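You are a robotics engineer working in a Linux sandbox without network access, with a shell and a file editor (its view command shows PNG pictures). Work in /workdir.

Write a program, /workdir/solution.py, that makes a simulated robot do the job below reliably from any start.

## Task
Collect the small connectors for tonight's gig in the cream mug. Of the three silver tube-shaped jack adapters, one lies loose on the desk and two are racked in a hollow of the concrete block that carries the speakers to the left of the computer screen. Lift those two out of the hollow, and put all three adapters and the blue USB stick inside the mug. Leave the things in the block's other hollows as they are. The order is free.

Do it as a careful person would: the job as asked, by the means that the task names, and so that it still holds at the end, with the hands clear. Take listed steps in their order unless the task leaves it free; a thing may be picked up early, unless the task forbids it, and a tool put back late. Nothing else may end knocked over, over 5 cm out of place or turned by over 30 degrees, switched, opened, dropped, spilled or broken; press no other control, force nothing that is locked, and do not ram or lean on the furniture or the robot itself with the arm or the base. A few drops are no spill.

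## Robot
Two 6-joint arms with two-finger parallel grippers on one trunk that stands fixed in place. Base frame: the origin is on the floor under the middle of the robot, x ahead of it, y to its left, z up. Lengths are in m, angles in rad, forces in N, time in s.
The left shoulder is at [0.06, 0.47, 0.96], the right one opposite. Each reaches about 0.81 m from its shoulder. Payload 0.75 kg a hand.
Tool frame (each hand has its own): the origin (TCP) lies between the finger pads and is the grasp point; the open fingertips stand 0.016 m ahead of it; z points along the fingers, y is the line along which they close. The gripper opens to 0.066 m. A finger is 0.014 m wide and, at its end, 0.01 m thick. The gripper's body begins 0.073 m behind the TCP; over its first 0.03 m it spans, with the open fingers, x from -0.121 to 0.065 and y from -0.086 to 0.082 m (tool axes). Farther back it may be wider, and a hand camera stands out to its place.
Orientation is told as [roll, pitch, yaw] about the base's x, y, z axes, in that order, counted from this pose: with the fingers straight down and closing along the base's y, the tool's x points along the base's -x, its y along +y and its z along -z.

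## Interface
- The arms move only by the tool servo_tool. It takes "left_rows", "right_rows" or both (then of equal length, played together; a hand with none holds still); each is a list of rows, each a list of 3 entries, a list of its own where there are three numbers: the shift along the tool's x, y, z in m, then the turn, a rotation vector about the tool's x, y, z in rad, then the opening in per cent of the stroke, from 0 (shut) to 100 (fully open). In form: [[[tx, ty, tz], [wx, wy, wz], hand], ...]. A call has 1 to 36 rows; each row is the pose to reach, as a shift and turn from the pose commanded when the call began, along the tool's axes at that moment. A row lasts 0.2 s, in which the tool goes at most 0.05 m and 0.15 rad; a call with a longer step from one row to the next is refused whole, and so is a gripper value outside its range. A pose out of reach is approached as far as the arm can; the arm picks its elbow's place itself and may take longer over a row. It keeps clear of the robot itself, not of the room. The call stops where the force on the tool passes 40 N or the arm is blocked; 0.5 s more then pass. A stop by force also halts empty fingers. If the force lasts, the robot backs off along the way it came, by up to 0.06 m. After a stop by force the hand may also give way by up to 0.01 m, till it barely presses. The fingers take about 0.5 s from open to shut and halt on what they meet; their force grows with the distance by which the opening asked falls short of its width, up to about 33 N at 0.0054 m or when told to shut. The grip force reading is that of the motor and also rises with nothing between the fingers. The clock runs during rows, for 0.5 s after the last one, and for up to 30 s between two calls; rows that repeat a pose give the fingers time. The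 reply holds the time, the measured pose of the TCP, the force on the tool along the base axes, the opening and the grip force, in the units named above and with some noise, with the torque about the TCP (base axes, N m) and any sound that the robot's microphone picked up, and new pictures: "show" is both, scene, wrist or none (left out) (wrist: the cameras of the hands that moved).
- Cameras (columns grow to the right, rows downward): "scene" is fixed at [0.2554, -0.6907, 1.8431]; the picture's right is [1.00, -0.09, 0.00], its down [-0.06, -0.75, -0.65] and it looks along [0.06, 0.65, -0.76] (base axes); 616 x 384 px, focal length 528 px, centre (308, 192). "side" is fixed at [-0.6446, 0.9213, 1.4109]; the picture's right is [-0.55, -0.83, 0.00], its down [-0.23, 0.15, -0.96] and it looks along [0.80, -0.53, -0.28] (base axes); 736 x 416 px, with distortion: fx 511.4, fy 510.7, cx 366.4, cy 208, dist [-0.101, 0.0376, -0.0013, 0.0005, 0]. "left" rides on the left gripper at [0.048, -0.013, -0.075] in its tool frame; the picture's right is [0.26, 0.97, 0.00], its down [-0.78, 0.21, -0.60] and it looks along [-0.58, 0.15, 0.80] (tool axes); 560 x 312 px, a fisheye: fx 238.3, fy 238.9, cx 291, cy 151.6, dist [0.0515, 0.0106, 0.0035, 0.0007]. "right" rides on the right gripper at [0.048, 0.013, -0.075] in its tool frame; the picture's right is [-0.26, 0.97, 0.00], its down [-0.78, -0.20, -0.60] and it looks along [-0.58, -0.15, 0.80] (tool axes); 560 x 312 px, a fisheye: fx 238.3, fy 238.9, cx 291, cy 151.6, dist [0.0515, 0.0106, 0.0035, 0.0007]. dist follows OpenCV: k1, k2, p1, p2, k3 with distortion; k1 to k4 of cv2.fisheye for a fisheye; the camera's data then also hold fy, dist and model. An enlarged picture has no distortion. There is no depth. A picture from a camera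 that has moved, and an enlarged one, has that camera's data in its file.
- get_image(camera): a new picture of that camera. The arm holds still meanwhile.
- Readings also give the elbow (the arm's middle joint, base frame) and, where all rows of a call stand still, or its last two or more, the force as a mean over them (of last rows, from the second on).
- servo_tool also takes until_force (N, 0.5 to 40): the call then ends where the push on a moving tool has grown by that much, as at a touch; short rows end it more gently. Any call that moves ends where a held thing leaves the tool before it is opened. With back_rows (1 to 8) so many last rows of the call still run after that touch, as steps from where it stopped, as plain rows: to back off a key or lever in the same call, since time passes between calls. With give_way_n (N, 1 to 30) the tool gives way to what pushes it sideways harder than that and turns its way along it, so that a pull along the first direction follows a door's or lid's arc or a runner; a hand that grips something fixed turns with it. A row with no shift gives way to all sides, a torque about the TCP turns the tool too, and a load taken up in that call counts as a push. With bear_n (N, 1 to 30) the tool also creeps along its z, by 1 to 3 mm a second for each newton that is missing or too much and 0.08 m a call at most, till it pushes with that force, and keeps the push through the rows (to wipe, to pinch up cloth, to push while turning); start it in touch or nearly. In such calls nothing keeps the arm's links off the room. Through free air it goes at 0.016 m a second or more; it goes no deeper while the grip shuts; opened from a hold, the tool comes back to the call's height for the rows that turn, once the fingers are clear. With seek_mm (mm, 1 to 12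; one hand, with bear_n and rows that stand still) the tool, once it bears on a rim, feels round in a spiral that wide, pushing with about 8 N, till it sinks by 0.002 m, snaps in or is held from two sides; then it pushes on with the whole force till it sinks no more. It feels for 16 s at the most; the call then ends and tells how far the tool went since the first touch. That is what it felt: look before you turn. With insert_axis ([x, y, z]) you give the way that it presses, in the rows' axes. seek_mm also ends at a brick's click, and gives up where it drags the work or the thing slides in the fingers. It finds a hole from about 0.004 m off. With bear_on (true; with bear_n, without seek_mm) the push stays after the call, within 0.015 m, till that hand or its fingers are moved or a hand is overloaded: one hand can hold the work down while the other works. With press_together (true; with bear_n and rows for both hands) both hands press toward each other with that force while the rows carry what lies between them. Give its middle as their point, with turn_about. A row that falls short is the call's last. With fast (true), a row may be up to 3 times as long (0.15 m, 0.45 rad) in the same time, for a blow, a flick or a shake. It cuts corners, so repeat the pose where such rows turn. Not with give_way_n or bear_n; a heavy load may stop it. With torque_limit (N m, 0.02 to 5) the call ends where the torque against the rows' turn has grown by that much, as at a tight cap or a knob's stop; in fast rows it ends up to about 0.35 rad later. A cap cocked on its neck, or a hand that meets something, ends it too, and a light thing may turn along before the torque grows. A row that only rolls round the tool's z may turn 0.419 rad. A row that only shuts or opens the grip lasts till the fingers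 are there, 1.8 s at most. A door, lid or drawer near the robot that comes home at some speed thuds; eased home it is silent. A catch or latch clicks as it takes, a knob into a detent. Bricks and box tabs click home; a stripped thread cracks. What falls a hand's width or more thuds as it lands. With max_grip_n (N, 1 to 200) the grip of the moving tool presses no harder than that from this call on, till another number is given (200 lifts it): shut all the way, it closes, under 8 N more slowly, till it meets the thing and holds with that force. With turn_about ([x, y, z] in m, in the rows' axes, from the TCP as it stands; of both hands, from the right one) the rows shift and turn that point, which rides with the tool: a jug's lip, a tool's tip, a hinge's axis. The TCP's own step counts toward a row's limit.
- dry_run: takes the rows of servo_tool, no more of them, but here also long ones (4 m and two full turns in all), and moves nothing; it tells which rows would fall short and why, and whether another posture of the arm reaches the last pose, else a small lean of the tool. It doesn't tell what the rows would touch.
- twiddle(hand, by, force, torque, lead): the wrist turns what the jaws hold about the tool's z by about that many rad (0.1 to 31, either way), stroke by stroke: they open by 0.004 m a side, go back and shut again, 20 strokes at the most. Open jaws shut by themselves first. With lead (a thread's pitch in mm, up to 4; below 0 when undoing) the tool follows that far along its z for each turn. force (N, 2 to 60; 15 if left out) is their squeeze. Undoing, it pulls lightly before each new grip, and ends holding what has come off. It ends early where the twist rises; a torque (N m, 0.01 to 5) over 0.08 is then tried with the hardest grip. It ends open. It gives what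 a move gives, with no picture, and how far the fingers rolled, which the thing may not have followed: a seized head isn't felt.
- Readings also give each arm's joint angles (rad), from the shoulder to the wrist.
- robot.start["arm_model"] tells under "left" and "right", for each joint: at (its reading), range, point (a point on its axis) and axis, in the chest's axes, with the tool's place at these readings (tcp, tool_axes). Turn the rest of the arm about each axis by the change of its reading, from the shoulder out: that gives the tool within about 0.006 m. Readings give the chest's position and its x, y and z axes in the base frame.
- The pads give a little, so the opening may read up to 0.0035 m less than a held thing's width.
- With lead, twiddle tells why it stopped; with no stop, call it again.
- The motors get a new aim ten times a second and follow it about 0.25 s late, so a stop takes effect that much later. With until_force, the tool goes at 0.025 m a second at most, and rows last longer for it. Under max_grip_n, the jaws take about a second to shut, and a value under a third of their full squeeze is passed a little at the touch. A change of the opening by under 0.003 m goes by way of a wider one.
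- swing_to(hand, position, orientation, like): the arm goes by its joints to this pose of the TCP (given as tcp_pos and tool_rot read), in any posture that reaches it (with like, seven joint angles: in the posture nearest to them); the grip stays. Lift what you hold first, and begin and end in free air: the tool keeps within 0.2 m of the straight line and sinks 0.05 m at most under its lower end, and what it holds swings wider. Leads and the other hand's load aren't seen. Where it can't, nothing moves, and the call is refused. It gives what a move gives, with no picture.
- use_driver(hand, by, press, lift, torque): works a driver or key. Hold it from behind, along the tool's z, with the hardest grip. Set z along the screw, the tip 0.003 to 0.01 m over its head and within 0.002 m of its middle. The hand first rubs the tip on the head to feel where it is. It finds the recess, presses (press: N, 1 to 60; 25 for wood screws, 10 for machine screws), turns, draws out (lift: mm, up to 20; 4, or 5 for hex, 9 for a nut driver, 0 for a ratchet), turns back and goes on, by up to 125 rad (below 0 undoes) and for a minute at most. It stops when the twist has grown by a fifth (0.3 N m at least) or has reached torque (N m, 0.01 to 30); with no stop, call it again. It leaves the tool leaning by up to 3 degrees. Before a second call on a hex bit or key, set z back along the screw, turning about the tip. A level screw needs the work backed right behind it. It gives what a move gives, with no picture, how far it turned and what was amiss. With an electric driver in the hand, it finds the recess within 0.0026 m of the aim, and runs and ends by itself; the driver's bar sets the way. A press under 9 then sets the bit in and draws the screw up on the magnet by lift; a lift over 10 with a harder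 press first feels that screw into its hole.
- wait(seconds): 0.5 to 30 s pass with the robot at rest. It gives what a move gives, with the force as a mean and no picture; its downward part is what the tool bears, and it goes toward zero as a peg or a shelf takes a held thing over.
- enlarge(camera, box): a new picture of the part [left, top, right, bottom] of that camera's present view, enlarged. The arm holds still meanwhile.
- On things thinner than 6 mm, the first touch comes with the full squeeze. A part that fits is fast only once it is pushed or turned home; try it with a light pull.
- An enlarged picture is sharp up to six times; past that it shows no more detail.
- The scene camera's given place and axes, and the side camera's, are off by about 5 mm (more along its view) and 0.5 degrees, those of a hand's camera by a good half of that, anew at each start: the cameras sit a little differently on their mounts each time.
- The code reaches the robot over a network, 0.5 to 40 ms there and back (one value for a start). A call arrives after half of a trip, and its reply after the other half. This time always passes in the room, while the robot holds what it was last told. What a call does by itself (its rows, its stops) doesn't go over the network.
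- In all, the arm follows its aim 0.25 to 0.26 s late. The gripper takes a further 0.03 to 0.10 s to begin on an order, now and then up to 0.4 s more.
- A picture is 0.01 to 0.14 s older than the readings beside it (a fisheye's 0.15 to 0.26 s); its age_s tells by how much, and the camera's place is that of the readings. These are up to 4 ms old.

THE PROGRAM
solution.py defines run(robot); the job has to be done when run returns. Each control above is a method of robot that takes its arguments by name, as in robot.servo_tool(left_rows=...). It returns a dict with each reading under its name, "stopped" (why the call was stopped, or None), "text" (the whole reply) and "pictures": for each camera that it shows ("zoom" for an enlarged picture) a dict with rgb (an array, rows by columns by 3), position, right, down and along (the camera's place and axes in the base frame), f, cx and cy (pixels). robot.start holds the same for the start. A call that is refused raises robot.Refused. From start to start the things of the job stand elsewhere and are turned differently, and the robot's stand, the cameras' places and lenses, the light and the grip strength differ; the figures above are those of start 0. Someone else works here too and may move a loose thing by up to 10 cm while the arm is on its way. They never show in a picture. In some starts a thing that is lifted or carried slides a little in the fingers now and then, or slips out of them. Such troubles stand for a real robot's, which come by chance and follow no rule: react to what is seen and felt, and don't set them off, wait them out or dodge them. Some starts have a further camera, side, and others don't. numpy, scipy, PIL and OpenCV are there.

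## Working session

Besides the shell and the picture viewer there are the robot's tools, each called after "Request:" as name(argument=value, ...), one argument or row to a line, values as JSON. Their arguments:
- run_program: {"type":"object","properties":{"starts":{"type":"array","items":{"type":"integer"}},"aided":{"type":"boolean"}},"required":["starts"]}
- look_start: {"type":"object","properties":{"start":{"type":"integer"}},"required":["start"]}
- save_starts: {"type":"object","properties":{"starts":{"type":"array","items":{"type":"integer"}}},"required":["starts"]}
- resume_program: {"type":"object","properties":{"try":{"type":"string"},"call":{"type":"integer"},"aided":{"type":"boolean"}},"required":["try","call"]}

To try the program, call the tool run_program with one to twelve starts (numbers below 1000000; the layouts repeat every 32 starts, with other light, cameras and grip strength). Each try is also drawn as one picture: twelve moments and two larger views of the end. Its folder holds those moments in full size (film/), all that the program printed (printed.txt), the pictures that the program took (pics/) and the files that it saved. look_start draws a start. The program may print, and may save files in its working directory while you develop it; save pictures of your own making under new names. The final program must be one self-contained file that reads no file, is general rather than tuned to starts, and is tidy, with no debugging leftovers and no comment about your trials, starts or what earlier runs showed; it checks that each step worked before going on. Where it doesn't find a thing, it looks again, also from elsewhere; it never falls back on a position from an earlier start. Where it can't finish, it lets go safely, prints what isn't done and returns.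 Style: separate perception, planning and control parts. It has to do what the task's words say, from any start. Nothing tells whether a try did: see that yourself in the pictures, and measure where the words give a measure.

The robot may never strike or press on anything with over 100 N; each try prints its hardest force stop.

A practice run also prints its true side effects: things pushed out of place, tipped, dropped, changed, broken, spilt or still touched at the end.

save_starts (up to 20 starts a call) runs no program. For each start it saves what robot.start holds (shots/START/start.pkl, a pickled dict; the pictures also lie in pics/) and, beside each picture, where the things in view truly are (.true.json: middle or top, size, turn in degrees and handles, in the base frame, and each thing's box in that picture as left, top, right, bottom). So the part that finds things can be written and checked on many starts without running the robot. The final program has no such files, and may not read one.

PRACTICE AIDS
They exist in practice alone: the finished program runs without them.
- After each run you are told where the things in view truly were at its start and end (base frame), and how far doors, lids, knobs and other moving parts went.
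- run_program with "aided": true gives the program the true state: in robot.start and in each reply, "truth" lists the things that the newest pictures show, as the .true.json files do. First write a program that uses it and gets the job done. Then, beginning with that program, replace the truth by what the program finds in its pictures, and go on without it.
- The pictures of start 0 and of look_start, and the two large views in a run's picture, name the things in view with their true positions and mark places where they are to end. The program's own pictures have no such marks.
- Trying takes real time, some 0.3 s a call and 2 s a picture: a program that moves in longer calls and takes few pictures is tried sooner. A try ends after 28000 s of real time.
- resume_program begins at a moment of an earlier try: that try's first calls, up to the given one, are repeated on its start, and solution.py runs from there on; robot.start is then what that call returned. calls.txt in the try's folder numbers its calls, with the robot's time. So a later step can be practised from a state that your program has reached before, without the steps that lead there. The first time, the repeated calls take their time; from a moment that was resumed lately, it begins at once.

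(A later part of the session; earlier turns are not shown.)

```bash
cd /workdir; cat src/40_planning.py
```

```text
# =============================================================================
# Planning
# =============================================================================

class Setback(Exception):
    """A step did not work, but may when it is tried again."""


class Room:
    """The workplace as last seen: the block with the furniture round it, the desk and the mug."""

    def __init__(self, block):
        self.block, self.mug = block, None

    @property
    def frame(self):
        return level_pose(self.block[:3, 3], heading_of(self.block[:3, 0]) - BLOCK_SKEW)

    @property
    def desk(self):
        """The desk's level, as the block and the mug tell it."""
        return np.mean([self.block[2, 3] + DESK_LEVEL] + ([] if self.mug is None else [self.mug[2, 3]]))

    def spot(self, ahead, left):
        return np.r_[place(self.frame, (ahead, left, 0))[:2], self.desk]

    def from_furniture(self, points, pieces=FURNITURE):
        local = place(inverse(self.frame), points)
        return np.min([box_distance(local @ turn(skew * Z), *corners) for skew, *corners in pieces], axis=0)

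    def from_mug(self, points):
        if self.mug is None:
            return np.ones(points.shape[:-1])
        local = place(inverse(self.mug), points)
        body = corner_distance(np.linalg.norm(local[..., :2], axis=-1) - MUG_RADIUS, local[..., 2] - MUG_HEIGHT)
        return np.minimum(body, box_distance(local, *HANDLE_BOX))

    def near_clearance(self, points):
        """The gap to the mug, or to the furniture, whose place is known less well."""
        return min(self.from_mug(points).min(), self.from_furniture(points).min() - 0.012)

    def travel_clearance(self, points):
        """The gap to the furniture and to a mug that may stand anywhere on the desk."""
        return min(points[:, 2].min() - self.desk - MUG_HEIGHT, self.from_furniture(points).min())

    def in_sight(self, camera, points):
        lines = np.linspace(points, camera, 30)
        return min(self.from_mug(lines).min(), self.from_furniture(lines).min()) > 0

    def on_desk(self, points):
        local = place(inverse(self.frame), points)
        return (local[:, 0] > DESK_CORNER[0]).all() and (local[:, 1] < DESK_CORNER[1]).all()


# --- reach and routes --------------------------------------------------------

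EASY_LOW = np.array([-2.8, -1.6, 0.72, -2.9, 0.2, -2.9])      # joint angles that leave room for corrections
EASY_HIGH = np.array([2.8, 1.15, 2.9, 2.9, 2.05, 2.9])
LINK = 0.04 * np.vstack([np.eye(3), -np.eye(3)])
DETOURS = ((0, 0), (0.1, 0), (0.2, 0), (0.2, 0.2), (0.35, 0.1), (0.35, 0.35), (0.5, 0), (0.5, 0.3))   # shoulder up, elbow in


def within_reach(tool, side="left"):
    joints = joint_angles(tool, side)
    return joints is not None and (joints > EASY_LOW).all() and (joints < EASY_HIGH).all()


def strain(*tools):
    """A cost for a stretched arm, whose friction reads as a force on the hand."""
    return (max(1.0 - min(joint_angles(tool)[2] for tool in tools), 0) / 0.2) ** 2


def arm_cloud(joints, hand, side="left"):
    """Points of the forearm and of a hand, given in its tool frame."""
    elbow, wrist, tool = arm_points(joints, side)
    return np.vstack([place(tool, hand), (np.linspace(wrist, elbow, 6)[:, None] + LINK).reshape(-1, 3)])


def cloud_at(tool, hand, side="left"):
    return arm_cloud(joint_angles(tool, side), hand, side)


def backed(tool, distance):
    return tool @ pose(-distance * Z)


def lowest(tool, points):
    return place(tool, points)[:, 2].min()


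def backed_up_to(tool, hand, level):
    """The pose drawn back along the fingers until all of the hand is above a level."""
    return backed(tool, max(level - lowest(tool, hand), 0) / -tool[2, 2])


def joint_line(start, end):
    """Joint angles from start to end, close enough for one row each."""
    count = int(np.abs(end - start) @ [0.5, 0.4, 0.35, 0.2, 0.2, 0.15] / 0.05) + 3
    return np.linspace(start, end, count + 1)


def plan_route(room, start, goal, hand, side="left"):
    """Joint angles from start to goal, with as small a detour as keeps the arm clear."""
    line = joint_line(start, goal)
    arch = np.sin(np.linspace(0, np.pi, len(line)))
    routes = []
    for up, inward in DETOURS:
        route = line + np.outer(arch, [0, -up, inward, 0, 0, 0])
        gaps = np.array([room.travel_clearance(arm_cloud(joints, hand, side)) for joints in route])
        spare = (gaps - np.linspace(*np.minimum(gaps[[0, -1]], 0.035), len(line))).min()
        if spare > -0.004:
            return route
        routes.append((spare, route))
    spare, route = max(routes, key=lambda pair: pair[0])
    if spare < -0.02:
        raise Setback("there is no free route")
    return route


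def plan_view(room, spot, round_by=0.0, side="left"):
    """A hand pose from which the camera looks steeply down on a spot; round_by turns it round the spot."""
    hand, towards = hand_points(STROKE), heading_of(spot - SHOULDER[side]) + round_by
    options = lattice(span(-75, 75, 15) * DEG, span(30, 100, 10) * DEG, (0.24, 0.3))
    for swing, dip, distance in sorted(options, key=lambda o: 0.5 * abs(o[0]) + abs(o[1] - 90 * DEG) + o[2]):
        axes = pointing(towards + swing, dip)
        tool = pose(spot - distance * axes @ FREE_SIGHT, axes) @ pose(-CAMERA)
        if (within_reach(tool, side) and room.travel_clearance(cloud_at(tool, hand, side)) > 0.03
                and room.from_furniture(np.linspace(place(tool, CAMERA), spot, 20)[:-3]).min() > 0):
            return tool
    return None


# --- on the desk -------------------------------------------------------------

TRAVEL_HEIGHT = MUG_HEIGHT + 0.03


@dataclasses.dataclass
class Grasp:
    """The hand's pose in the frame of a connector or of the block, its opening and the room it has."""
    tool: np.ndarray
    opening: float
    gap: float


def stand_off(tool, hand):
    """Where the approach to a grasp on the desk begins."""
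    return backed_up_to(tool, hand, lowest(tool, hand) + TRAVEL_HEIGHT)


def approach_gap(room, tool, hand, least=-np.inf):
    """The narrowest gap on the approach to a grasp; the check ends at the first one under least."""
    gap = np.inf
    for step in straight_line(tool, stand_off(tool, hand), 0.025, first=True):
        gap = min(gap, room.near_clearance(cloud_at(step, hand)) if within_reach(step) else -1)
        if gap <= least:
            break
    return gap


@functools.cache
def grasp_options(shape):
    """Ways to take a lying connector: cost, hand's axes, place along it and opening, best first.

    A skewed grasp turns the connector as the fingers close; in a leaning one a finger stands
    higher; one by the ends is only good for moving it to a place with more room.
    """
    across = lattice(span(-45, 45, 15) * DEG, shape.grips, (0.018, 0.01))
    skew, grip, play = across.T
    holds = np.column_stack([1.5 * np.abs(skew) + 3 * skew ** 2 + 30 * np.abs(grip - grip[0]) + 40 * (play[0] - play),
                             skew, grip, np.round(shape.width / np.cos(skew) + 0.012 * np.abs(np.tan(skew)) + play, 3)])
    holds = np.vstack([holds, (3.5, np.pi / 2, shape.length / 2, STROKE)])
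    hold, back, dip, lean = lattice(range(len(holds)), (0, np.pi), span(60, 130, 5) * DEG, span(-20, 20, 4) * DEG).T
    costs, skew, grip, opening = holds[hold.astype(int)].T
    axes = turn(np.outer(skew, Z)) @ turn(np.outer(lean, X)) @ turn(np.outer(back, Z)) @ turn(np.outer(np.pi / 2 + dip, Y))
    width = np.where(opening < STROKE, shape.width, shape.length)
    costs = (costs + 0.7 * np.arccos(-(axes @ unit(TIP - CAMERA))[:, 2]) ** 2 + 0.3 * np.arccos(-axes[:, 2, 2])
             + ((width + 0.01) * lean / 0.004) ** 2)
    return [(costs[i], axes[i], grip[i], opening[i]) for i in np.argsort(costs)]


def plan_desk_grasp(room, connector):
    """A grasp that is approached along the fingers, as square and as well seen as the room allows."""
    desk, best, best_cost = connector.ground(), None, np.inf
    for cost, axes, grip, opening in grasp_options(connector.shape):
        if cost >= best_cost:
            break
        hand = hand_points(opening)
        tool = connector.pose @ pose(grip * X, axes) @ pose(-TIP)
        tool = backed(tool, (desk - lowest(tool, fingers(opening))) / -tool[2, 2])
        ends = tool, stand_off(tool, hand)
        if lowest(tool, HAND_BODY) < desk + 0.008 or not all(map(within_reach, ends)):
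            continue
        cost += strain(*ends)
        if cost < best_cost:
            least = max(0.016 - 0.007 * np.sqrt(best_cost - cost), 0)
            gap = approach_gap(room, tool, hand, least)
            if gap > least:
                best = Grasp(inverse(connector.pose) @ tool, opening, gap)
                best_cost = cost + (max(0.016 - gap, 0) / 0.007) ** 2
    if best is None:
        raise Setback(f"the hand has no room at the {connector.shape.name}")
    return best


def is_square(shape, opening):
    """Whether fingers that are this far apart hold such a connector across its body."""
    return opening < shape.width + 0.005


def as_held(connector, hand, opening):
    """A lying connector in the tool frame, once the fingers have centred and perhaps squared it."""
    if not is_square(connector.shape, opening):
        held = connector.seen_from(hand)
        return Item(held.shape, shifted(held.pose, -held.middle()[1] * Y))
    along = unit(np.cross(hand[:3, 1], Z))
    along *= np.sign(along @ connector.pose[:3, 0])
    grip = place(hand, TIP)
    start = grip - along * ((grip - connector.at(0)) @ connector.pose[:3, 0])
    lying = level_pose(np.r_[start[:2], connector.pose[2, 3]], heading_of(along))
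    return Item(connector.shape, lying).seen_from(hand)


def plan_put_down(room, tool, hand):
    """Where to bring a held connector down on a free part of the desk, at about its present slant."""
    spots = [room.spot(-0.19, left) for left in (-0.03, -0.13, -0.25)]
    spot = max(spots, key=lambda spot: min(room.from_mug(spot), 0.09))
    dip = np.clip(np.arccos(-tool[2, 0]), 65 * DEG, 110 * DEG)
    sides = [heading_of(spot - SHOULDER["left"]) + swing * DEG for swing in (0, 45, -45, 90, -90)]
    options = [backed_up_to(hand_at(spot, dip, side), hand, room.desk) for side in sides]
    return max(options, key=lambda option: min(approach_gap(room, option, hand), 0.02))


# --- in the mug --------------------------------------------------------------

RELEASE_PLAY = 0.005
MUG_ROOM = MUG_BORE - 0.0065    # the radius within which hand and connector may go down
MUG_KEEP_FREE = 0.035           # the height that the connectors in the mug may take up


def mug_entries(hand, held, dips, guarded):
    """For each dip, the hand's pose that takes the held connector deepest into a mug, and that depth.

    The pose counts from the mug's foot. Out to the guarded radius, the hand stays over the rim.
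    """
    centres = lattice(*[span(-0.03, 0.03, 0.002)] * 2)
    for dip in dips:
        axes = pointing(0, dip)
        points, load = hand @ axes.T, held.points() @ axes.T
        radii = np.linalg.norm(points[:, :2] - centres[:, None], axis=-1)
        rims = np.where((radii > MUG_ROOM) & (radii < guarded), points[:, 2], 1).min(1) - 0.008
        rims = np.minimum(rims, load[:, 2].min() + MUG_HEIGHT - MUG_KEEP_FREE)
        best = np.argmax(rims - 0.05 * np.linalg.norm(centres - load[:, :2].mean(0), axis=1))
        depth = rims[best] - load[:, 2].mean()
        if depth > 0.004:
            yield pose(-np.r_[centres[best], rims[best] - MUG_HEIGHT], axes), depth


def plan_release(room, hand, held, start):
    """The hand's pose for letting go, as a shift from the mug's foot.

    A far mug is reached only with a flat hand, whose body then sinks beside it.
    """
    towards = heading_of(room.mug[:3, 3] - SHOULDER["left"])
    for dips, guarded in ((span(40, 130, 10), np.inf), (span(20, 160, 5), MUG_RADIUS + 0.02)):
        options = []
        for (entry, depth), swing in itertools.product(mug_entries(hand, held, dips * DEG, guarded), span(-180, 170, 10) * DEG):
            entry = level_pose((0, 0, 0), towards + swing) @ entry
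            way = release_way(room.mug, entry, hand)
            if all(map(within_reach, way)):
                body = place(way[-1], HAND_BODY)
                gap = min(room.from_furniture(cloud_at(step, hand)).min() for step in way)
                if gap > 0.012 and room.from_mug(body).min() > 0.007 and body[:, 2].min() > room.desk + 0.025:
                    options.append((-40 * depth + 0.2 * np.abs(joint_angles(way[0]) - start).sum()
                                    + 100 * max(0.03 - gap, 0) + strain(*way), entry))
        if options:
            return min(options, key=lambda option: option[0])[1]
    raise Setback("the hand cannot get into the mug")


def release_way(mug, entry, hand):
    """The poses on the way into the mug: in view of it, just over its rim, and inside."""
    inside, rim = shifted(entry, mug[:3, 3]), mug[2, 3] + MUG_HEIGHT
    over = shifted(inside, (rim + 0.012 - lowest(inside, hand)) * Z)
    return backed_up_to(over, hand, rim + 0.05), over, inside


# --- in the hollow (poses in the block's frame) ------------------------------

def block_clearance(points):
    """The room that points in the block's frame have at the adapters' hollow.

    A gap in front of the block counts threefold, since nothing has to slide along there.
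    """
    inside, before = -box_distance(points, *HOLLOW_ROOM), -3 * points[..., 0]
    both = np.hypot(np.maximum(inside, 0), np.maximum(before, 0))
    return np.where(both > 0, both, np.maximum(inside, before))


def hand_at(spot, dip, yaw=0.0, point=HEEL):
    """The pose that brings a point of the hand, its heel unless told otherwise, to a spot."""
    return pose(spot, pointing(yaw, dip)) @ pose(-point)


AMPLE_GAP = 0.003


def raised(tool, hand):
    """The pose, lifted off the hollow's floor as far as its roof allows."""
    points = place(tool, hand)
    top = points[points[:, 0] > 0, 2].max(initial=0)
    return shifted(tool, np.clip(HOLLOW_ROOM[1][2] - AMPLE_GAP - top, 0, 0.008) * Z)


def best_slant(room, spots, costs, point, opening, dips, best_dip, least_gap, play=lambda yaw: 1, held=None):
    """Choose a spot for a point of the hand, and a dip and yaw that leave the fingers room.

    play(yaw) is their gap to what lies between them. Gives the cost and the grasp, or None.
    """
    hand = np.vstack([fingers(opening), HAND_BODY[::3]] + ([held.points(0.005)] if held else [])) - point
    best = np.inf, None
    for dip, yaw in lattice(dips, span(-20, 20, 2) * DEG):
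        tool = room.block @ hand_at(spots[0], dip, yaw, point)
        if within_reach(tool):
            points = hand @ pointing(yaw, dip).T
            near = points[points[:, 0] + spots[:, 0].max() > -AMPLE_GAP]
            gaps = np.minimum(block_clearance(spots[:, None] + near).min(1, initial=1), play(yaw))
            totals = costs + 600 * np.maximum(AMPLE_GAP - gaps, 0) + 1.5 * abs(yaw) + abs(dip - best_dip) + strain(tool) / 2
            choice = np.where(gaps > least_gap, totals, np.inf).argmin()
            if gaps[choice] > least_gap and totals[choice] < best[0]:
                best = totals[choice], Grasp(hand_at(spots[choice], dip, yaw, point), opening, gaps[choice])
    return best


def plan_barrel_grasp(room, face, least_bite=0.006, least_gap=0.002):
    """The pose from which the fingers sink round the barrel with this face, or None if they cannot get there."""
    bite, aside = lattice(span(0.012, least_bite, -0.003), span(-0.004, 0.004, 0.001)).T
    spots = np.column_stack([face[0] + bite, face[1] + aside, np.full_like(bite, HOLLOW_FLOOR + AMPLE_GAP)])
    costs = 6000 * (bite.max() - bite) ** 2 + 40 * np.abs(aside)
    options = []
    for opening in (0.024, 0.02, 0.017):
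        def play(yaw):
            return (opening - ADAPTER.width) / 2 - np.maximum(np.abs(aside), np.abs(aside - bite * np.tan(yaw)))

        options.append(best_slant(room, spots, costs, HEEL, opening, span(0, 24, 3) * DEG, 18 * DEG, least_gap, play))
    return min(options, key=lambda pair: pair[0])[1]


def first_to_grasp(room, faces):
    """The first of these barrel faces that the fingers can get at, with its grasp; or None, None."""
    for face in faces:
        grasp = plan_barrel_grasp(room, face)
        if grasp:
            return face, grasp
    return None, None


WAY_OUT = np.array([(0.005, -0.016), (-0.125, -0.069)])     # the heel's way past the recorder, over the bare desk


# --- the shim ----------------------------------------------------------------

SHIM_OPENING = 0.05
SHIM_GRIP, SHIM_SLANT = 0.022, 40 * DEG     # where and how steeply the right hand takes it off the shelf
SHIM_HOLDS = {      # each hand's pose in the shim's frame
    "right": hand_at((SHIM_GRIP, 0, -0.006), SHIM_SLANT),
    "left": hand_at((SHIM.length - 0.02, 0, -0.001), 0, np.pi, TIP)}
MEETING = level_pose((0.33, -0.07, 1.1), 90 * DEG)     # the shim's pose as it changes hands
OVERHANG = 0.0105       # how far a barrel may stand over the hollow's edge
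PIN_TOP = AXIS_HEIGHT + ADAPTER.plug_width / 2


def stretch(tool):
    """How far the right arm's elbow is straighter than is good at a pose."""
    joints = joint_angles(tool, "right")
    return np.inf if joints is None else max(1 - joints[2], 0)


def swung(shim, angle):
    """The shim's pose after its round end has been pushed aside: it swings about its other end."""
    return shim @ level_pose(SHIM.length * X, angle) @ pose(-SHIM.length * X)


def plan_shim_grasp(shim):
    """Two poses of the right hand in the shim's frame: astride its end, and square to it after a sweep to the front."""
    angles = span(0, -56, -2) * DEG
    starts = [hand_at((SHIM_GRIP - 0.02 * skew, 0, -SHIM.height / 2), SHIM_SLANT, skew) for skew in angles]
    ends = [swung(np.eye(4), angle) @ starts[0] for angle in angles]
    start, end = (options[np.argmin([weight * stretch(shim @ tool) for tool in options] - angles)]
                  for options, weight in ((starts, 1), (ends, 2)))
    if stretch(shim @ start) > 0.45:
        raise Setback("the shim is out of reach")
    return start, end


def plan_shim_return(home):
    """The pose for laying the shim back: as near to the one it had as the right hand reaches with ease."""
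    nearer = unit((SHOULDER["right"] - home[:3, 3]) * [1, 1, 0])
    options = [(np.hypot(angle, 14 * shift), shifted(swung(home, angle), shift * nearer))
               for angle, shift in lattice(span(0, -22, -2) * DEG, span(0, 0.021, 0.003))]
    return min(options, key=lambda option: option[0] + stretch(option[1] @ SHIM_HOLDS["right"]))[1]


def plan_stroke(room, held, opening, face):
    """The hand's poses with the shim over an adapter, slanting down on its barrel's far edge, and drawn to the front.

    An adapter too close to a wall for the fingers is drawn over the edge of the hollow.
    """
    tip, beyond = place(held.pose, -SHIM.height / 2 * Z), span(0.014, 0.005, -0.001)
    spots = [face[0] + ADAPTER.body_length, np.clip(face[1], -0.029, 0.029), PIN_TOP] + np.outer(beyond, X)
    costs, pitch = 3 * ((beyond[0] - beyond) / 0.008) ** 2, np.arcsin(-held.pose[0, 0])
    (_, over), (_, down) = (best_slant(room, spots + height * Z, costs, tip, opening, span(0, 26, 1) * DEG,
                                       20 * DEG - pitch, 0.001, held=held) for height in (0.007, 0))
    if over is None or down is None:
        raise Setback("the shim does not reach the adapter")
    goal = 0.006 if plan_barrel_grasp(room, np.r_[0.01, face[1:]]) or face[0] > 0.03 else -OVERHANG
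    return over.tool, shifted(down.tool, -0.003 * Z), shifted(down.tool, (goal - face[0], 0, -0.005))
```

```bash
cd /workdir; cat src/50_control.py
```

```text
# =============================================================================
# Control
# =============================================================================

ROW_TIME = 0.2
EMPTY = 0.003       # shut fingers that read less than this hold nothing


class Arm:
    """One arm, steered by its joints so that their sag and friction can be made up for.

    A driven joint stops short of its command by its sag and by its friction band.
    Both come from a model of the load, with a part that is learnt while moving.
    """

    SETTLED = np.array([0.0012, 0.0015, 0.002, 0.004, 0.003, 0.006])
    MOST_LEARNT = np.array([0.02, 0.008])

    def __init__(self, robot, side):
        self.robot, self.side = robot, side
        self.learnt = np.zeros((6, 2))
        self.doubt = np.tile(np.diag([0.005, 0.002]) ** 2, (6, 1, 1))
        self.held = None
        self.read(robot.start)
        self.grip = 100.0 * min(self.opening / STROKE, 1.0)
        self.synchronise()

    def read(self, reply):
        angles = reply[self.side + "_tool_rot"]
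        self.tool = pose(reply[self.side + "_tcp_pos"], Rotation.from_euler("xyz", angles).as_matrix() @ FINGERS_DOWN)
        self.joint_readings = reply[self.side + "_joint angles"]
        self.joints = joint_angles(self.tool, self.side)
        if self.joints is None:
            self.joints = np.delete(self.joint_readings, 2)
        self.opening = reply[self.side + "_opening"]

    def hand(self):
        """Points of the hand and of what it holds, in the tool frame."""
        return np.vstack([hand_points(self.opening)] + ([self.held.points()] if self.held else []))

    def synchronise(self):
        """Command the pose that the hand has, so that the command is known exactly."""
        self.driven = np.zeros(6)
        self.command = self.command_for(self.joints, 0)
        angles = Rotation.from_matrix(self.command[:3, :3] @ FINGERS_DOWN).as_euler("xyz")
        with contextlib.suppress(self.robot.Refused):
            self.read(self.robot.swing_to(hand=self.side, position=self.command[:3, 3].tolist(),
                                          orientation=angles.tolist(), like=list(self.joint_readings)))

    def command_for(self, joints, driven):
        """The pose to command so that joints driven one way (or 0: at rest) come to these angles."""
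        _, wrist, tool = arm_points(joints, self.side)
        lever = np.hypot(*((wrist + tool[:3, 3]) / 2 - SHOULDER[self.side])[:2])
        sag = self.learnt[:, 0] + [0, 0.008 - 0.068 * lever, -0.006, 0, 0, 0]
        band = self.learnt[:, 1] + [0.002, 0.003 + 0.033 * lever, 0.006, 0.003, 0.003, 0.002]
        return tool_pose(joints + sag + driven * band, self.side)

    def learn(self, short, distance):
        """Update each driven joint's sag and band from how far it fell short (a Kalman step)."""
        self.doubt[:, 0, 0] += (0.0005 + 0.015 * min(distance, 0.5)) ** 2
        for joint in np.flatnonzero(self.driven):
            effect = np.array([1, self.driven[joint]])
            gain = self.doubt[joint] @ effect / (effect @ self.doubt[joint] @ effect + 0.002 ** 2)
            self.learnt[joint] = np.clip(self.learnt[joint] + gain * short[joint], -self.MOST_LEARNT, self.MOST_LEARNT)
            self.doubt[joint] += np.diag([0, 0.0003 ** 2]) - np.outer(gain, effect @ self.doubt[joint])

    def send(self, commands):
        """Play tool poses as rows."""
        for first in range(0, len(commands), 36):
            part = commands[first:first + 36]
            steps = [inverse(self.command) @ command for command in part]
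            rows = [[step[:3, 3].tolist(), turn_vector(step[:3, :3]).tolist(), self.grip] for step in steps]
            reply = self.robot.servo_tool(**{self.side + "_rows": rows})
            self.command = part[-1]
            self.read(reply)
            halted = reply["stopped"] or "out of reach" in reply["text"]
            if halted:
                self.synchronise()
            if self.held and self.opening < EMPTY:
                lost, self.held = self.held, None
                raise Setback(f"the {lost.shape.name} has slipped out of the fingers")
            if halted:
                raise Setback(reply["stopped"] or "a pose is out of reach")

    def follow(self, path, free=True):
        """Drive through joint angles.

        A free move, one without a touch, is learnt from and ends with the joints eased
        into the middle of their friction bands, where they do not creep.
        """
        start = reached = self.joints
        commands = [self.command]
        for joints in path:
            change = joints - reached
            self.driven = np.where(np.abs(change) > self.SETTLED, np.sign(change), self.driven)
            if len(commands) == 1:
                commands.append(self.command_for(start, self.driven))
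            reached = np.where(change * self.driven > 0, joints, reached)
            commands.append(self.command_for(reached, self.driven))
        commands += [commands[-1]] * 2
        if free:
            commands.append(self.command_for(reached, 0))
        self.send(in_rows(commands))
        if free:
            self.learn(reached - self.joints, np.abs(reached - start).max())
            self.driven = np.zeros(6)

    def settle(self, target, within):
        """Correct what is left of a move, unless something is in the way."""
        goal, learnt, misses = self.solve(target), self.learnt.copy(), []
        for _ in range(4):
            miss = inverse(self.tool) @ target
            misses.append(max(np.linalg.norm(place(miss, TIP) - TIP), np.linalg.norm(turn_vector(miss[:3, :3])) / 20))
            if misses[-1] < within:
                return
            if len(misses) > 2 and misses[-1] > 0.7 * misses[-3]:
                self.learnt = learnt
                return
            self.follow([goal])

    def solve(self, target):
        joints = joint_angles(target, self.side)
        if joints is None or (joints < JOINT_LOW).any() or (joints > JOINT_HIGH).any():
            raise Setback("a pose is out of reach")
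        return joints

    def travel(self, target, room=None):
        """Go to a pose by the joints, round the room's obstacles if they are known."""
        goal = self.solve(target)
        route = plan_route(room, self.joints, goal, self.hand(), self.side) if room else joint_line(self.joints, goal)
        self.follow(route[1:])
        self.settle(target, 0.005)

    def move(self, target, speed=0.05, within=0.0008):
        """Go to a pose in a straight line."""
        self.follow(self.line_to(target, speed))
        self.settle(target, within)

    def press(self, target, speed=0.015):
        """Go towards a pose in a straight line, as far as the soft joints push."""
        self.follow(self.line_to(target, speed), free=False)

    def line_to(self, target, speed):
        path = np.array([self.solve(step) for step in straight_line(self.tool, target, speed * ROW_TIME)])
        if np.abs(np.diff(path, axis=0, prepend=[self.joints])).max() > 0.8:
            raise Setback("the wrist would have to flip")
        return path

    def touch_down(self, farthest, way=-Z):
        """Go down some way in small steps until the hand is held up; gives the level of the touch."""
        start, hand = self.tool, self.hand()
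        level = lowest(start, hand)
        for depth in np.arange(0.003, farthest, 0.003):
            goal, before = shifted(start, -depth * way / way[2]), level
            self.press(goal)
            level = lowest(self.tool, hand)
            if level - lowest(goal, hand) > 0.0035 and before - level < 0.0012:
                return level
        raise Setback("the fingers met nothing")

    def set_opening(self, opening):
        self.grip = float(np.clip(100 * opening / STROKE, 0, 100))
        self.send([self.command] * 3)

    def feels_something(self):
        """Shut the fingers and tell whether something is between them."""
        self.set_opening(0)
        return self.opening > EMPTY

    def release(self, opening):
        self.held = None
        self.set_opening(opening)


def in_rows(poses):
    """The poses after the first, with more between them where a step is too long for one row."""
    return [step for start, end in zip(poses, poses[1:]) for step in straight_line(start, end, 0.045, 0.14)]


class Eyes:
    """The camera on an arm's hand."""

    def __init__(self, robot, arm):
        self.robot, self.arm = robot, arm
        self.mount = np.eye(4)
        self.wide = None

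    def view_of(self, picture, load):
        return View(picture, self.arm.tool, self.arm.opening, self.mount, load)

    def look(self, past_load=False):
        """A new picture; what the hand holds is masked, unless that is what is looked at."""
        picture = self.robot.get_image(camera=self.arm.side)["pictures"][self.arm.side]
        self.wide = self.view_of(picture, None if past_load else self.arm.held)
        return self.wide

    def look_closely(self, points):
        """An enlarged picture round these points."""
        size = self.wide.size
        pixels = self.wide.pixels(place(self.wide.hand @ inverse(self.arm.tool), points))
        half = np.clip(np.ptp(pixels, axis=0).max() / 2, size[0] / 12, size.min() / 2)
        middle = np.clip((pixels.min(0) + pixels.max(0)) / 2, half, size - half)
        box = [int(edge) for edge in np.r_[middle - half, middle + half]]
        return self.view_of(self.robot.enlarge(camera=self.arm.side, box=box)["pictures"]["zoom"], self.wide.held)
```

```bash
cd /workdir; sed -n 1,290p src/60_job.py
```

```text
# =============================================================================
# The job
# =============================================================================

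PARKED = pose((0.2, -0.55, 1.15), FINGERS_DOWN)
CALIBRATION_POSES = [pose((0.3, 0.55, 1.1), pointing(heading * DEG, dip * DEG))
                     for heading, dip in ((55, 28), (75, 40), (30, 60))]
SURVEY_POSES = [pose(position, pointing(heading * DEG, 25 * DEG)) for position, heading in
                (((0.33, 0.25, 1.08), 10), ((0.33, 0.45, 1.08), 15), ((0.3, 0.1, 1.1), 25), ((0.33, 0.65, 1.1), 10))]
DESK_SPOTS = (      # in the workplace's frame: ahead, left, and the side to look from
    (-0.15, -0.19, 0), (-0.17, -0.03, 0), (-0.06, -0.13, 0.5), (-0.18, -0.33, 0), (-0.06, -0.28, -0.5),
    (-0.15, -0.19, 0.9), (-0.15, -0.19, -0.9))
HOLLOW_VIEWPOINTS = ((-0.06, 0.038, 0.03), (-0.06, -0.033, 0.03), (-0.055, 0.0, 0.02))
SHELF_SPOTS = ((0.07, -0.47, 0), (0.07, -0.47, 0.6), (0.07, -0.33, 0), (0.07, -0.62, 0))
BEHIND_SHIM = np.array([-0.08, 0, 0.032])   # how a viewpoint shifts when the hand holds the shim
SHIM_SPREAD = [0.005] * 3 + [0.03] * 3
MOST_STROKES = 8
SIGHT_DEPTH = 0.038     # with the fingers deeper in, the camera is too close to the block
MOST_TRIES = 5


class Job:
    def __init__(self, robot):
        self.robot = robot
        self.arm = Arm(robot, "left")
        self.eyes = Eyes(robot, self.arm)
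        self.helper = Eyes(robot, Arm(robot, "right"))
        self.room = None
        self.mug_known = False
        self.way_out = None
        self.wanted = {ADAPTER: 3, STICK: 1}
        self.strokes = MOST_STROKES
        self.shim_home = None

    # --- the order of work ---------------------------------------------------

    def run(self):
        preparations = self.park_other_arm, self.calibrate, self.locate_block, self.locate_mug
        if all(self.persist(step) for step in preparations):
            self.collect()
        if self.arm.held:
            self.persist(self.put_down)
        self.persist(self.stand_clear)
        missing = [f"{count} x {shape.name}" for shape, count in self.wanted.items() if count]
        print("Not seen to go into the mug: " + ", ".join(missing) if missing else "All four connectors are in the mug.")

    def collect(self):
        """Empty the hollow and the desk; go round again for what has gone astray."""
        sources = [self.fetch_racked] + [functools.partial(self.fetch_loose, shape) for shape in self.wanted]
        for _ in range(3):
            for fetch in sources:
                for _ in range(MOST_TRIES):
                    self.persist(fetch)
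                    if not self.arm.held:
                        break
                    self.persist(self.deliver if is_square(self.arm.held.shape, self.arm.opening) else self.put_down)
                    if self.arm.held:
                        return
            if not any(self.wanted.values()):
                return

    def persist(self, step):
        """Try a step until it works, and tell whether it did."""
        for _ in range(MOST_TRIES):
            try:
                step()
                return True
            except (Setback, self.robot.Refused) as setback:
                print(f"Setback: {setback}")
                with contextlib.suppress(Setback, self.robot.Refused):
                    self.back_out()
        return False

    def back_out(self):
        if self.way_out:
            self.way_out()
            self.way_out = None

    def go(self, target):
        self.back_out()
        self.arm.travel(target, self.room)

    def grip(self, connector, frame=np.eye(4)):
        """Shut the fingers on a connector whose pose is given in that frame."""
        before = self.arm.opening
        if not self.arm.feels_something():
            self.arm.set_opening(before)
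            raise Setback(f"the fingers did not get the {connector.shape.name}")
        self.arm.held = as_held(connector, inverse(frame) @ self.arm.tool, self.arm.opening)

    # --- getting ready, and ending -------------------------------------------

    def park_other_arm(self):
        self.helper.arm.travel(PARKED)

    def calibrate(self):
        for tool in CALIBRATION_POSES:
            self.arm.travel(tool)
            self.arm.set_opening(STROKE)
            self.eyes.mount = np.eye(4)
            round_tips = lattice((-0.015, 0.015), (-0.04, 0.04), (0, -0.015))
            views = [self.eyes.look(), self.eyes.look_closely(place(self.arm.tool, TIP + round_tips))]
            self.arm.set_opening(0.022)
            views.append(self.eyes.look_closely(place(self.arm.tool, TIP + 0.6 * round_tips)))
            self.eyes.mount, merit = find_mount(views)
            if merit > 0.55:
                return
        raise Setback("the camera does not make out the fingers")

    def locate_block(self):
        for tool in SURVEY_POSES:
            self.arm.travel(tool)
            self.arm.set_opening(STROKE)
            block, merit = find_block(self.eyes.look())
            if merit > 0.6:
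                self.room = Room(block)
                return
        raise Setback("the concrete block was not found")

    def put_down(self):
        """Lay what the hand holds on a free part of the desk."""
        self.back_out()
        if self.arm.held:
            hand = self.arm.hand()
            tool = plan_put_down(self.room, self.arm.tool, hand)
            self.go(stand_off(tool, hand))
            self.way_out = self.rise
            self.arm.move(backed_up_to(tool, hand, self.room.desk + 0.02), 0.1, 0.003)
            self.arm.touch_down(0.06)
            self.arm.release(self.arm.opening + 0.015)

    def stand_clear(self):
        self.go(SURVEY_POSES[0])

    # --- the hollow ----------------------------------------------------------

    def fetch_racked(self):
        """Take an adapter out of the hollow; one that the fingers cannot get at is pulled forward first."""
        while self.wanted[ADAPTER] and not self.arm.held:
            faces = self.look_into_hollow()
            face, grasp = first_to_grasp(self.room, faces)
            if grasp:
                self.take_barrel(face, grasp)
            elif faces and self.strokes:
                self.use_shim()
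            else:
                return

    def sight_block(self):
        block, merit = follow_block(self.eyes.look(), self.room.block)
        if merit < 0.6:
            raise Setback("the block's hollows were not recognised")
        self.room.block = self.eyes.wide.block = block

    def steer(self, target, within=0.001):
        """Bring the hand to a pose in the block's frame, by eye."""
        for _ in range(3):
            self.arm.move(self.room.block @ target, 0.025)
            if place(target, HEEL)[0] > SIGHT_DEPTH:
                return
            self.sight_block()
            if np.linalg.norm(place(self.arm.tool, TIP) - place(self.room.block @ target, TIP)) < within:
                return

    def in_block_frame(self):
        return inverse(self.room.block) @ self.arm.tool

    def draw_back(self, depth=-0.05):
        """Lift the fingers a little and draw them straight back until the heel is at that depth."""
        here = self.in_block_frame()
        way = place(here, HEEL)[0] - depth
        if way > 0:
            self.arm.move(self.room.block @ shifted(here, (-min(way, 0.006), 0, 0.002)), within=0.003)
            self.arm.move(self.room.block @ shifted(here, (-way, 0, 0.005)), within=0.003)

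    def leave_hollow(self):
        """Draw the hand out and to the right, so that an adapter is not carried over the recorder's buttons."""
        here = self.in_block_frame()
        depth, aside, _ = place(here, HEEL)
        if self.arm.held and self.arm.held.shape == SHIM:
            self.draw_back(BEHIND_SHIM[0] - 0.05)
            self.arm.move(self.room.block @ hand_at(BEHIND_SHIM + (-0.13, 0, 0.05), 25 * DEG), 0.2, 0.01)
            return
        if self.arm.held and depth > -0.03:
            self.draw_back(WAY_OUT[0, 0])
            shift = min(WAY_OUT[0, 0] - depth, -0.002), WAY_OUT[0, 1] - aside, 0.005
            self.arm.move(self.room.block @ shifted(here, shift), within=0.0015)
        else:
            self.draw_back()
        self.arm.move(self.room.block @ hand_at(np.r_[WAY_OUT[1], 0.025], 20 * DEG), 0.2, 0.01)

    def look_into_hollow(self):
        """The faces of the adapters in the hollow, those nearest to the way out first."""
        aloof = BEHIND_SHIM if self.arm.held else np.zeros(3)
        if self.way_out == self.leave_hollow:
            self.draw_back(aloof[0] - 0.05)
        else:
            self.go(self.room.block @ hand_at(aloof + (-0.13, 0, 0.05), 25 * DEG))
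            self.sight_block()
            self.way_out = self.leave_hollow
        if not self.arm.held:
            self.arm.set_opening(STROKE)
        views = []
        for heel in HOLLOW_VIEWPOINTS:
            self.arm.move(self.room.block @ hand_at(aloof + heel, 20 * DEG), 0.1, 0.004)
            self.sight_block()
            views.append(self.eyes.look_closely(place(self.room.block, 1.15 * MOUTHS[0])))
            views[-1].block = self.room.block
        faces = [face for merit, face in find_barrel_faces(views) if merit > 0.42]
        return sorted(faces, key=lambda face: face[0] + face[1] / 2)

    def enter(self, target, lead, face):
        """Steer along the hollow to just above a pose, halting with the leading point before the mouth and a deep face.

        The way begins a little nearer to the middle, away from the mouth's edge.
        """
        above, (depth, aside, _) = raised(target, self.arm.hand()), place(target, lead)
        self.steer(shifted(above, (min(face[0], 0) - 0.012 - depth, np.clip(-aside, -0.003, 0.003), 0)), 0.002)
        if face[0] > 0.018:
            self.steer(shifted(above, (face[0] - 0.008 - depth) * X), 0.002)
        self.steer(above, 0.002)

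    def take_barrel(self, face, grasp):
        self.arm.set_opening(grasp.opening)
        self.enter(grasp.tool, HEEL, face)
        self.arm.press(self.room.block @ shifted(grasp.tool, -AMPLE_GAP * Z))
        self.grip(Item(ADAPTER, pose(np.r_[face[:2], AXIS_HEIGHT])), self.room.block)

    # --- the shim ------------------------------------------------------------

    def use_shim(self):
        """Borrow the shim from the shelf, which only the right hand reaches, and put it back."""
        lend, give_back = (functools.partial(self.pass_shim, *pair) for pair in itertools.permutations((self.helper, self.eyes)))
        self.go(backed(MEETING @ SHIM_HOLDS["left"], 0.12))
        if not all(self.persist(step) for step in (self.take_shim, lend, self.pull_forward)):
            self.strokes = 0
        if self.arm.held:
            self.persist(give_back)
        if self.helper.arm.held:
            self.persist(self.lay_shim_back)
        self.persist(self.park_other_arm)

    def sight_shim(self, eyes, guess, leeway):
        """The shim's pose near a guess, from a picture and an enlarged one."""
        shim, _ = follow_shim(eyes.look(past_load=True), guess, leeway)
        shim, merit = fit_shim(eyes.look_closely(place(shim, SHIM.points()) * 1.0), shim, SHIM_SPREAD)
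        if merit < 0.5:
            raise Setback("the shim is not where it was")
        return shim

    def search_shim(self):
        eyes, arm = self.helper, self.helper.arm
        for ahead, left, round_by in SHELF_SPOTS:
            spot = place(self.room.frame, (ahead, left, BLOCK_FOOT))
            tool = plan_view(self.room, spot, round_by, arm.side)
            if tool is not None:
                arm.travel(tool, self.room)
                arm.set_opening(STROKE)
                shim, merit = find_shim(eyes.look(), spot, 0.12)
                if merit > 0.7:
                    return shim
        raise Setback("no shim was found on the shelf")

    def take_shim(self):
        """Grip the shim's end by its edges. A hand that cannot get square to it first sweeps that end round."""
        eyes, arm = self.helper, self.helper.arm
        shim = self.search_shim()
        start, end = plan_shim_grasp(shim)
        arm.travel(backed(shim @ start, 0.11), self.room)
        shim = self.sight_shim(eyes, shim, 0.03)
        if self.shim_home is None:
            self.shim_home = shim
        self.way_out = self.leave_shelf
        arm.move(backed(shim @ start, 0.06), within=0.002)
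        shim, _ = fit_shim(eyes.look(), shim, [0.004] * 3 + [0.005] * 3)
        arm.set_opening(SHIM_OPENING)
        arm.move(shifted(shim @ start, 0.015 * Z), within=0.0015)
        arm.touch_down(0.04)
        for share, opening in ((0.6, 0.032), (1, 0.026)):
            goal = between(shim @ start, shim @ end, share)
            arm.press(shifted(goal, (arm.tool[2, 3] - goal[2, 3] - 0.004) * Z), 0.025)
            arm.set_opening(opening)
        arm.touch_down(0.02)
        self.grip_shim(arm)
        self.back_out()

    def grip_shim(self, arm):
        if not arm.feels_something() or abs(arm.opening - SHIM.width) > 0.004:
```

```bash
cd /workdir; sed -n 290,510p src/60_job.py
```

```text
        if not arm.feels_something() or abs(arm.opening - SHIM.width) > 0.004:
            arm.set_opening(SHIM_OPENING)
            raise Setback("the fingers did not get the shim")
        arm.held = Item(SHIM, inverse(SHIM_HOLDS[arm.side]))

    def leave_shelf(self):
        arm = self.helper.arm
        arm.move(shifted(arm.tool, 0.01 * Z), 0.025, 0.005)
        arm.move(shifted(backed(arm.tool, 0.04), 0.03 * Z), 0.1, 0.01)

    def pass_shim(self, giver, taker):
        """Hand the shim over in the air: the giver holds it out, and the taker steers round its free end."""
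        if not giver.arm.held:
            raise Setback("the shim is lost")
        arm, hold, shim = taker.arm, SHIM_HOLDS[taker.arm.side], MEETING
        self.back_out()
        arm.travel(backed(shim @ hold, 0.12), self.room)
        arm.set_opening(STROKE)
        giver.arm.travel(shim @ inverse(giver.arm.held.pose), self.room)
        self.way_out = functools.partial(arm.move, arm.tool, 0.1, 0.01)
        for distance, leeway in ((0.07, 0.036), (0.035, 0.008), (0, 0.004)):
            arm.move(backed(shim @ hold, distance), within=0.0015)
            shim = self.sight_shim(taker, shim, leeway)
        arm.move(shim @ hold)
        self.grip_shim(arm)
        self.way_out = None
        giver.arm.release(SHIM_OPENING)
        giver.arm.move(backed(giver.arm.tool, 0.1), 0.1, 0.01)

    def pull_forward(self):
        """Stroke the nearest adapter to the front with the shim, until the fingers can get at one."""
        while self.arm.held:
            faces = self.look_into_hollow()
            if not faces or first_to_grasp(self.room, faces)[1]:
                return
            if not self.strokes:
                raise Setback("the shim does not bring the adapter forward")
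            self.strokes -= 1
            shim = self.sight_shim(self.eyes, self.arm.tool @ self.arm.held.pose, 0.008)
            self.arm.held = Item(SHIM, inverse(self.arm.tool) @ shim)
            over, down, drawn = plan_stroke(self.room, self.arm.held, self.arm.opening, faces[0])
            self.enter(over, self.arm.held.at(0), faces[0])
            self.arm.press(self.room.block @ down)
            self.arm.press(self.room.block @ drawn, 0.025)
            self.arm.move(self.room.block @ shifted(drawn, (0.002, 0, 0.013)), within=0.002)

    def lay_shim_back(self):
        arm = self.helper.arm
        tool = plan_shim_return(self.shim_home) @ SHIM_HOLDS[arm.side]
        arm.travel(shifted(backed(tool, 0.07), 0.02 * Z), self.room)
        self.way_out = self.leave_shelf
        arm.move(shifted(tool, 0.02 * Z), within=0.002)
        arm.touch_down(0.04)
        arm.release(0.03)
        self.back_out()

    # --- the desk ------------------------------------------------------------

    def desk_views(self, spots):
        """Look at these spots of the desk one after the other: yields the spot and the picture."""
        for ahead, left, side in spots:
            spot = self.room.spot(ahead, left)
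            tool = plan_view(self.room, spot, side)
            if tool is not None:
                self.go(tool)
                if not self.arm.held:
                    self.arm.set_opening(STROKE)
                yield spot, self.eyes.look()

    def search(self, shape):
        """A connector of this shape on the desk, or None. One look will do if none is missing."""
        self.locate_mug()
        for spot, view in self.desk_views(DESK_SPOTS if self.wanted[shape] else DESK_SPOTS[:1]):
            self.note_mug(view)
            for merit, guess in find_connectors(view, shape, spot, 0.16, 0.0015, count=4):
                if merit > 0.3 and self.room.on_desk(guess.points()) and self.room.in_sight(view.camera[:3, 3], guess.middle()):
                    zoom = self.eyes.look_closely(guess.middle() + circle(0.06))
                    merit, found = find_connectors(zoom, shape, guess.middle() - shape.height / 2 * Z, 0.012, 0.001)[0]
                    if merit > 0.45:
                        return with_plug(zoom, found) if shape.blue else found
        return None

    def sight_connector(self, view, connector, desk, reach):
        """The connector as this picture shows it, lying on a desk at that level."""
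        middle, camera = connector.middle(), view.camera[:3, 3]
        level = desk + connector.shape.height / 2
        around = camera + (middle - camera) * (level - camera[2]) / (middle[2] - camera[2])
        merit, found = find_again(view, connector.shape, np.r_[around[:2], desk], reach, heading_of(connector.pose[:3, 0]))
        if merit < 0.3:
            raise Setback(f"the {connector.shape.name} is not where it was")
        return found

    def fetch_loose(self, shape):
        connector = None if self.arm.held else self.search(shape)
        if connector:
            self.pick_up(*self.line_up(connector))

    def line_up(self, connector):
        """Bring the hand over a connector, in a way that leaves it room: gives the connector and the grasp."""
        for last in (False, False, True):
            self.locate_mug()
            grasp, before = plan_desk_grasp(self.room, connector), connector.middle()
            hand = hand_points(grasp.opening)
            self.go(stand_off(connector.pose @ grasp.tool, hand))
            view = self.eyes.look()
            connector = self.sight_connector(view, connector, connector.ground(), 0.035)
            drift = connector.middle() - before
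            if not self.note_mug(view) and np.linalg.norm(drift) < 0.015:    # an error of the readings shifts both
                self.room.mug = shifted(self.room.mug, drift)
            gap = approach_gap(self.room, connector.pose @ grasp.tool, hand)
            if gap > 0 if last else gap > min(grasp.gap - 0.002, 0.006) and self.mug_known:
                return connector, grasp
        raise Setback(f"the hand has no room at the {connector.shape.name}")

    def pick_up(self, connector, grasp):
        """Steer the fingers down round a connector, without turning the hand, and shut them."""
        shape, desk, hand = connector.shape, connector.ground(), hand_points(grasp.opening)
        axes, tip = (connector.pose @ grasp.tool)[:3, :3], place(grasp.tool, TIP)

        def above(level):
            return backed_up_to(pose(place(connector.pose, tip), axes) @ pose(-TIP), hand, level)

        self.arm.set_opening(grasp.opening)
        self.way_out = self.rise
        for height in (0.06, 0.025):
            self.arm.move(above(desk + height), 0.08, 0.002)
            connector = self.sight_connector(self.eyes.look(), connector, desk, 0.015)
        level = desk + 0.014
        for tolerance in (0.004, 0.005, 0.007):
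            self.arm.move(above(level), within=0.001)
            desk = self.arm.touch_down(0.05, axes[:, 2])
            connector = self.sight_connector(self.eyes.look(), connector, desk, 0.012)
            miss = place(inverse(connector.pose), place(self.arm.tool, TIP)) - tip
            if np.abs(miss[:2]).max() < tolerance:
                break
            level = desk + 0.005
            self.arm.move(backed_up_to(self.arm.tool, hand, level), within=0.003)
        else:
            raise Setback(f"the fingers did not get round the {shape.name}")
        lean = abs(self.arm.tool[2, 1])
        if lean * grasp.opening > 0.005:    # the lower finger of a leaning hand leaves the desk as it closes
            self.arm.set_opening((grasp.opening + shape.width) / 2)
        self.arm.press(shifted(self.arm.tool, -(0.001 + lean * (grasp.opening - shape.width)) * Z))
        self.grip(connector)

    def rise(self):
        """Draw back along the fingers to the height for travel."""
        self.arm.move(backed_up_to(self.arm.tool, self.arm.hand(), self.room.desk + TRAVEL_HEIGHT), 0.1, 0.005)

    # --- the mug -------------------------------------------------------------

    def locate_mug(self):
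        """Find the mug and its handle, unless they are known."""
        if self.mug_known:
            return
        for spot, view in self.desk_views(DESK_SPOTS):
            mug, merit = find_mug(view, spot, 0.2, 0.04)
            if merit > 0.2:
                foot = np.r_[mug[:2, 3], spot[2]]
                tool = plan_view(self.room, foot + 0.04 * Z)
                if tool is not None:
                    self.go(tool)
                    view = self.eyes.look()
                    mug, merit = find_mug(view, foot, 0.12, 0.04)
            if merit > 0.45:
                self.room.mug, self.mug_known = with_handle(view, mug), True
                return
        raise Setback("the mug was not found")

    def note_mug(self, view, reach=0.13):
        """Follow the mug if the picture shows it, and tell whether it does. Moved far, it may have turned too."""
        mug, merit = find_mug(view, self.room.mug[:3, 3], reach)
        if merit > 0.42:
            shift = mug[:3, 3] - self.room.mug[:3, 3]
            self.room.mug = shifted(self.room.mug, shift)
            self.mug_known &= np.linalg.norm(shift[:2]) < 0.04
        return merit > 0.42

    def sight_mug(self, reach):
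        if not (self.note_mug(self.eyes.look(), reach) and self.mug_known):
            self.mug_known = False
            raise Setback("the mug is not where it was")

    def deliver(self):
        """Lower the held connector into the mug and let it go there."""
        self.back_out()
        held = self.arm.held
        if not held:
            return
        self.locate_mug()
        opening = max(self.arm.opening, held.shape.width) + RELEASE_PLAY
        hand = np.vstack([hand_points(opening), held.points()])
        entry = plan_release(self.room, hand, held, self.arm.joints)
        self.go(release_way(self.room.mug, entry, hand)[0])
        self.sight_mug(0.13)
        self.way_out = self.rise
        self.arm.move(release_way(self.room.mug, entry, hand)[1], 0.08, 0.002)
        self.sight_mug(0.02)
        _, over, inside = release_way(self.room.mug, entry, hand)
        self.arm.move(over, within=0.001)
        self.way_out = functools.partial(self.arm.move, shifted(over, 0.02 * Z), 0.1, 0.005)
        self.arm.move(inside, within=0.002)
        load = place(inverse(self.room.mug) @ self.arm.tool, held.middle())
        if load[2] > MUG_HEIGHT or np.linalg.norm(load[:2]) > MUG_ROOM:
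            raise Setback(f"the {held.shape.name} did not get into the mug")
        self.arm.release(opening)
        self.back_out()
        if self.arm.feels_something():
            self.arm.held = held
            raise Setback(f"the {held.shape.name} is still in the fingers")
        self.wanted[held.shape] = max(self.wanted[held.shape] - 1, 0)
        print(f"A {held.shape.name} is in the mug.")


def run(robot):
    Job(robot).run()
```

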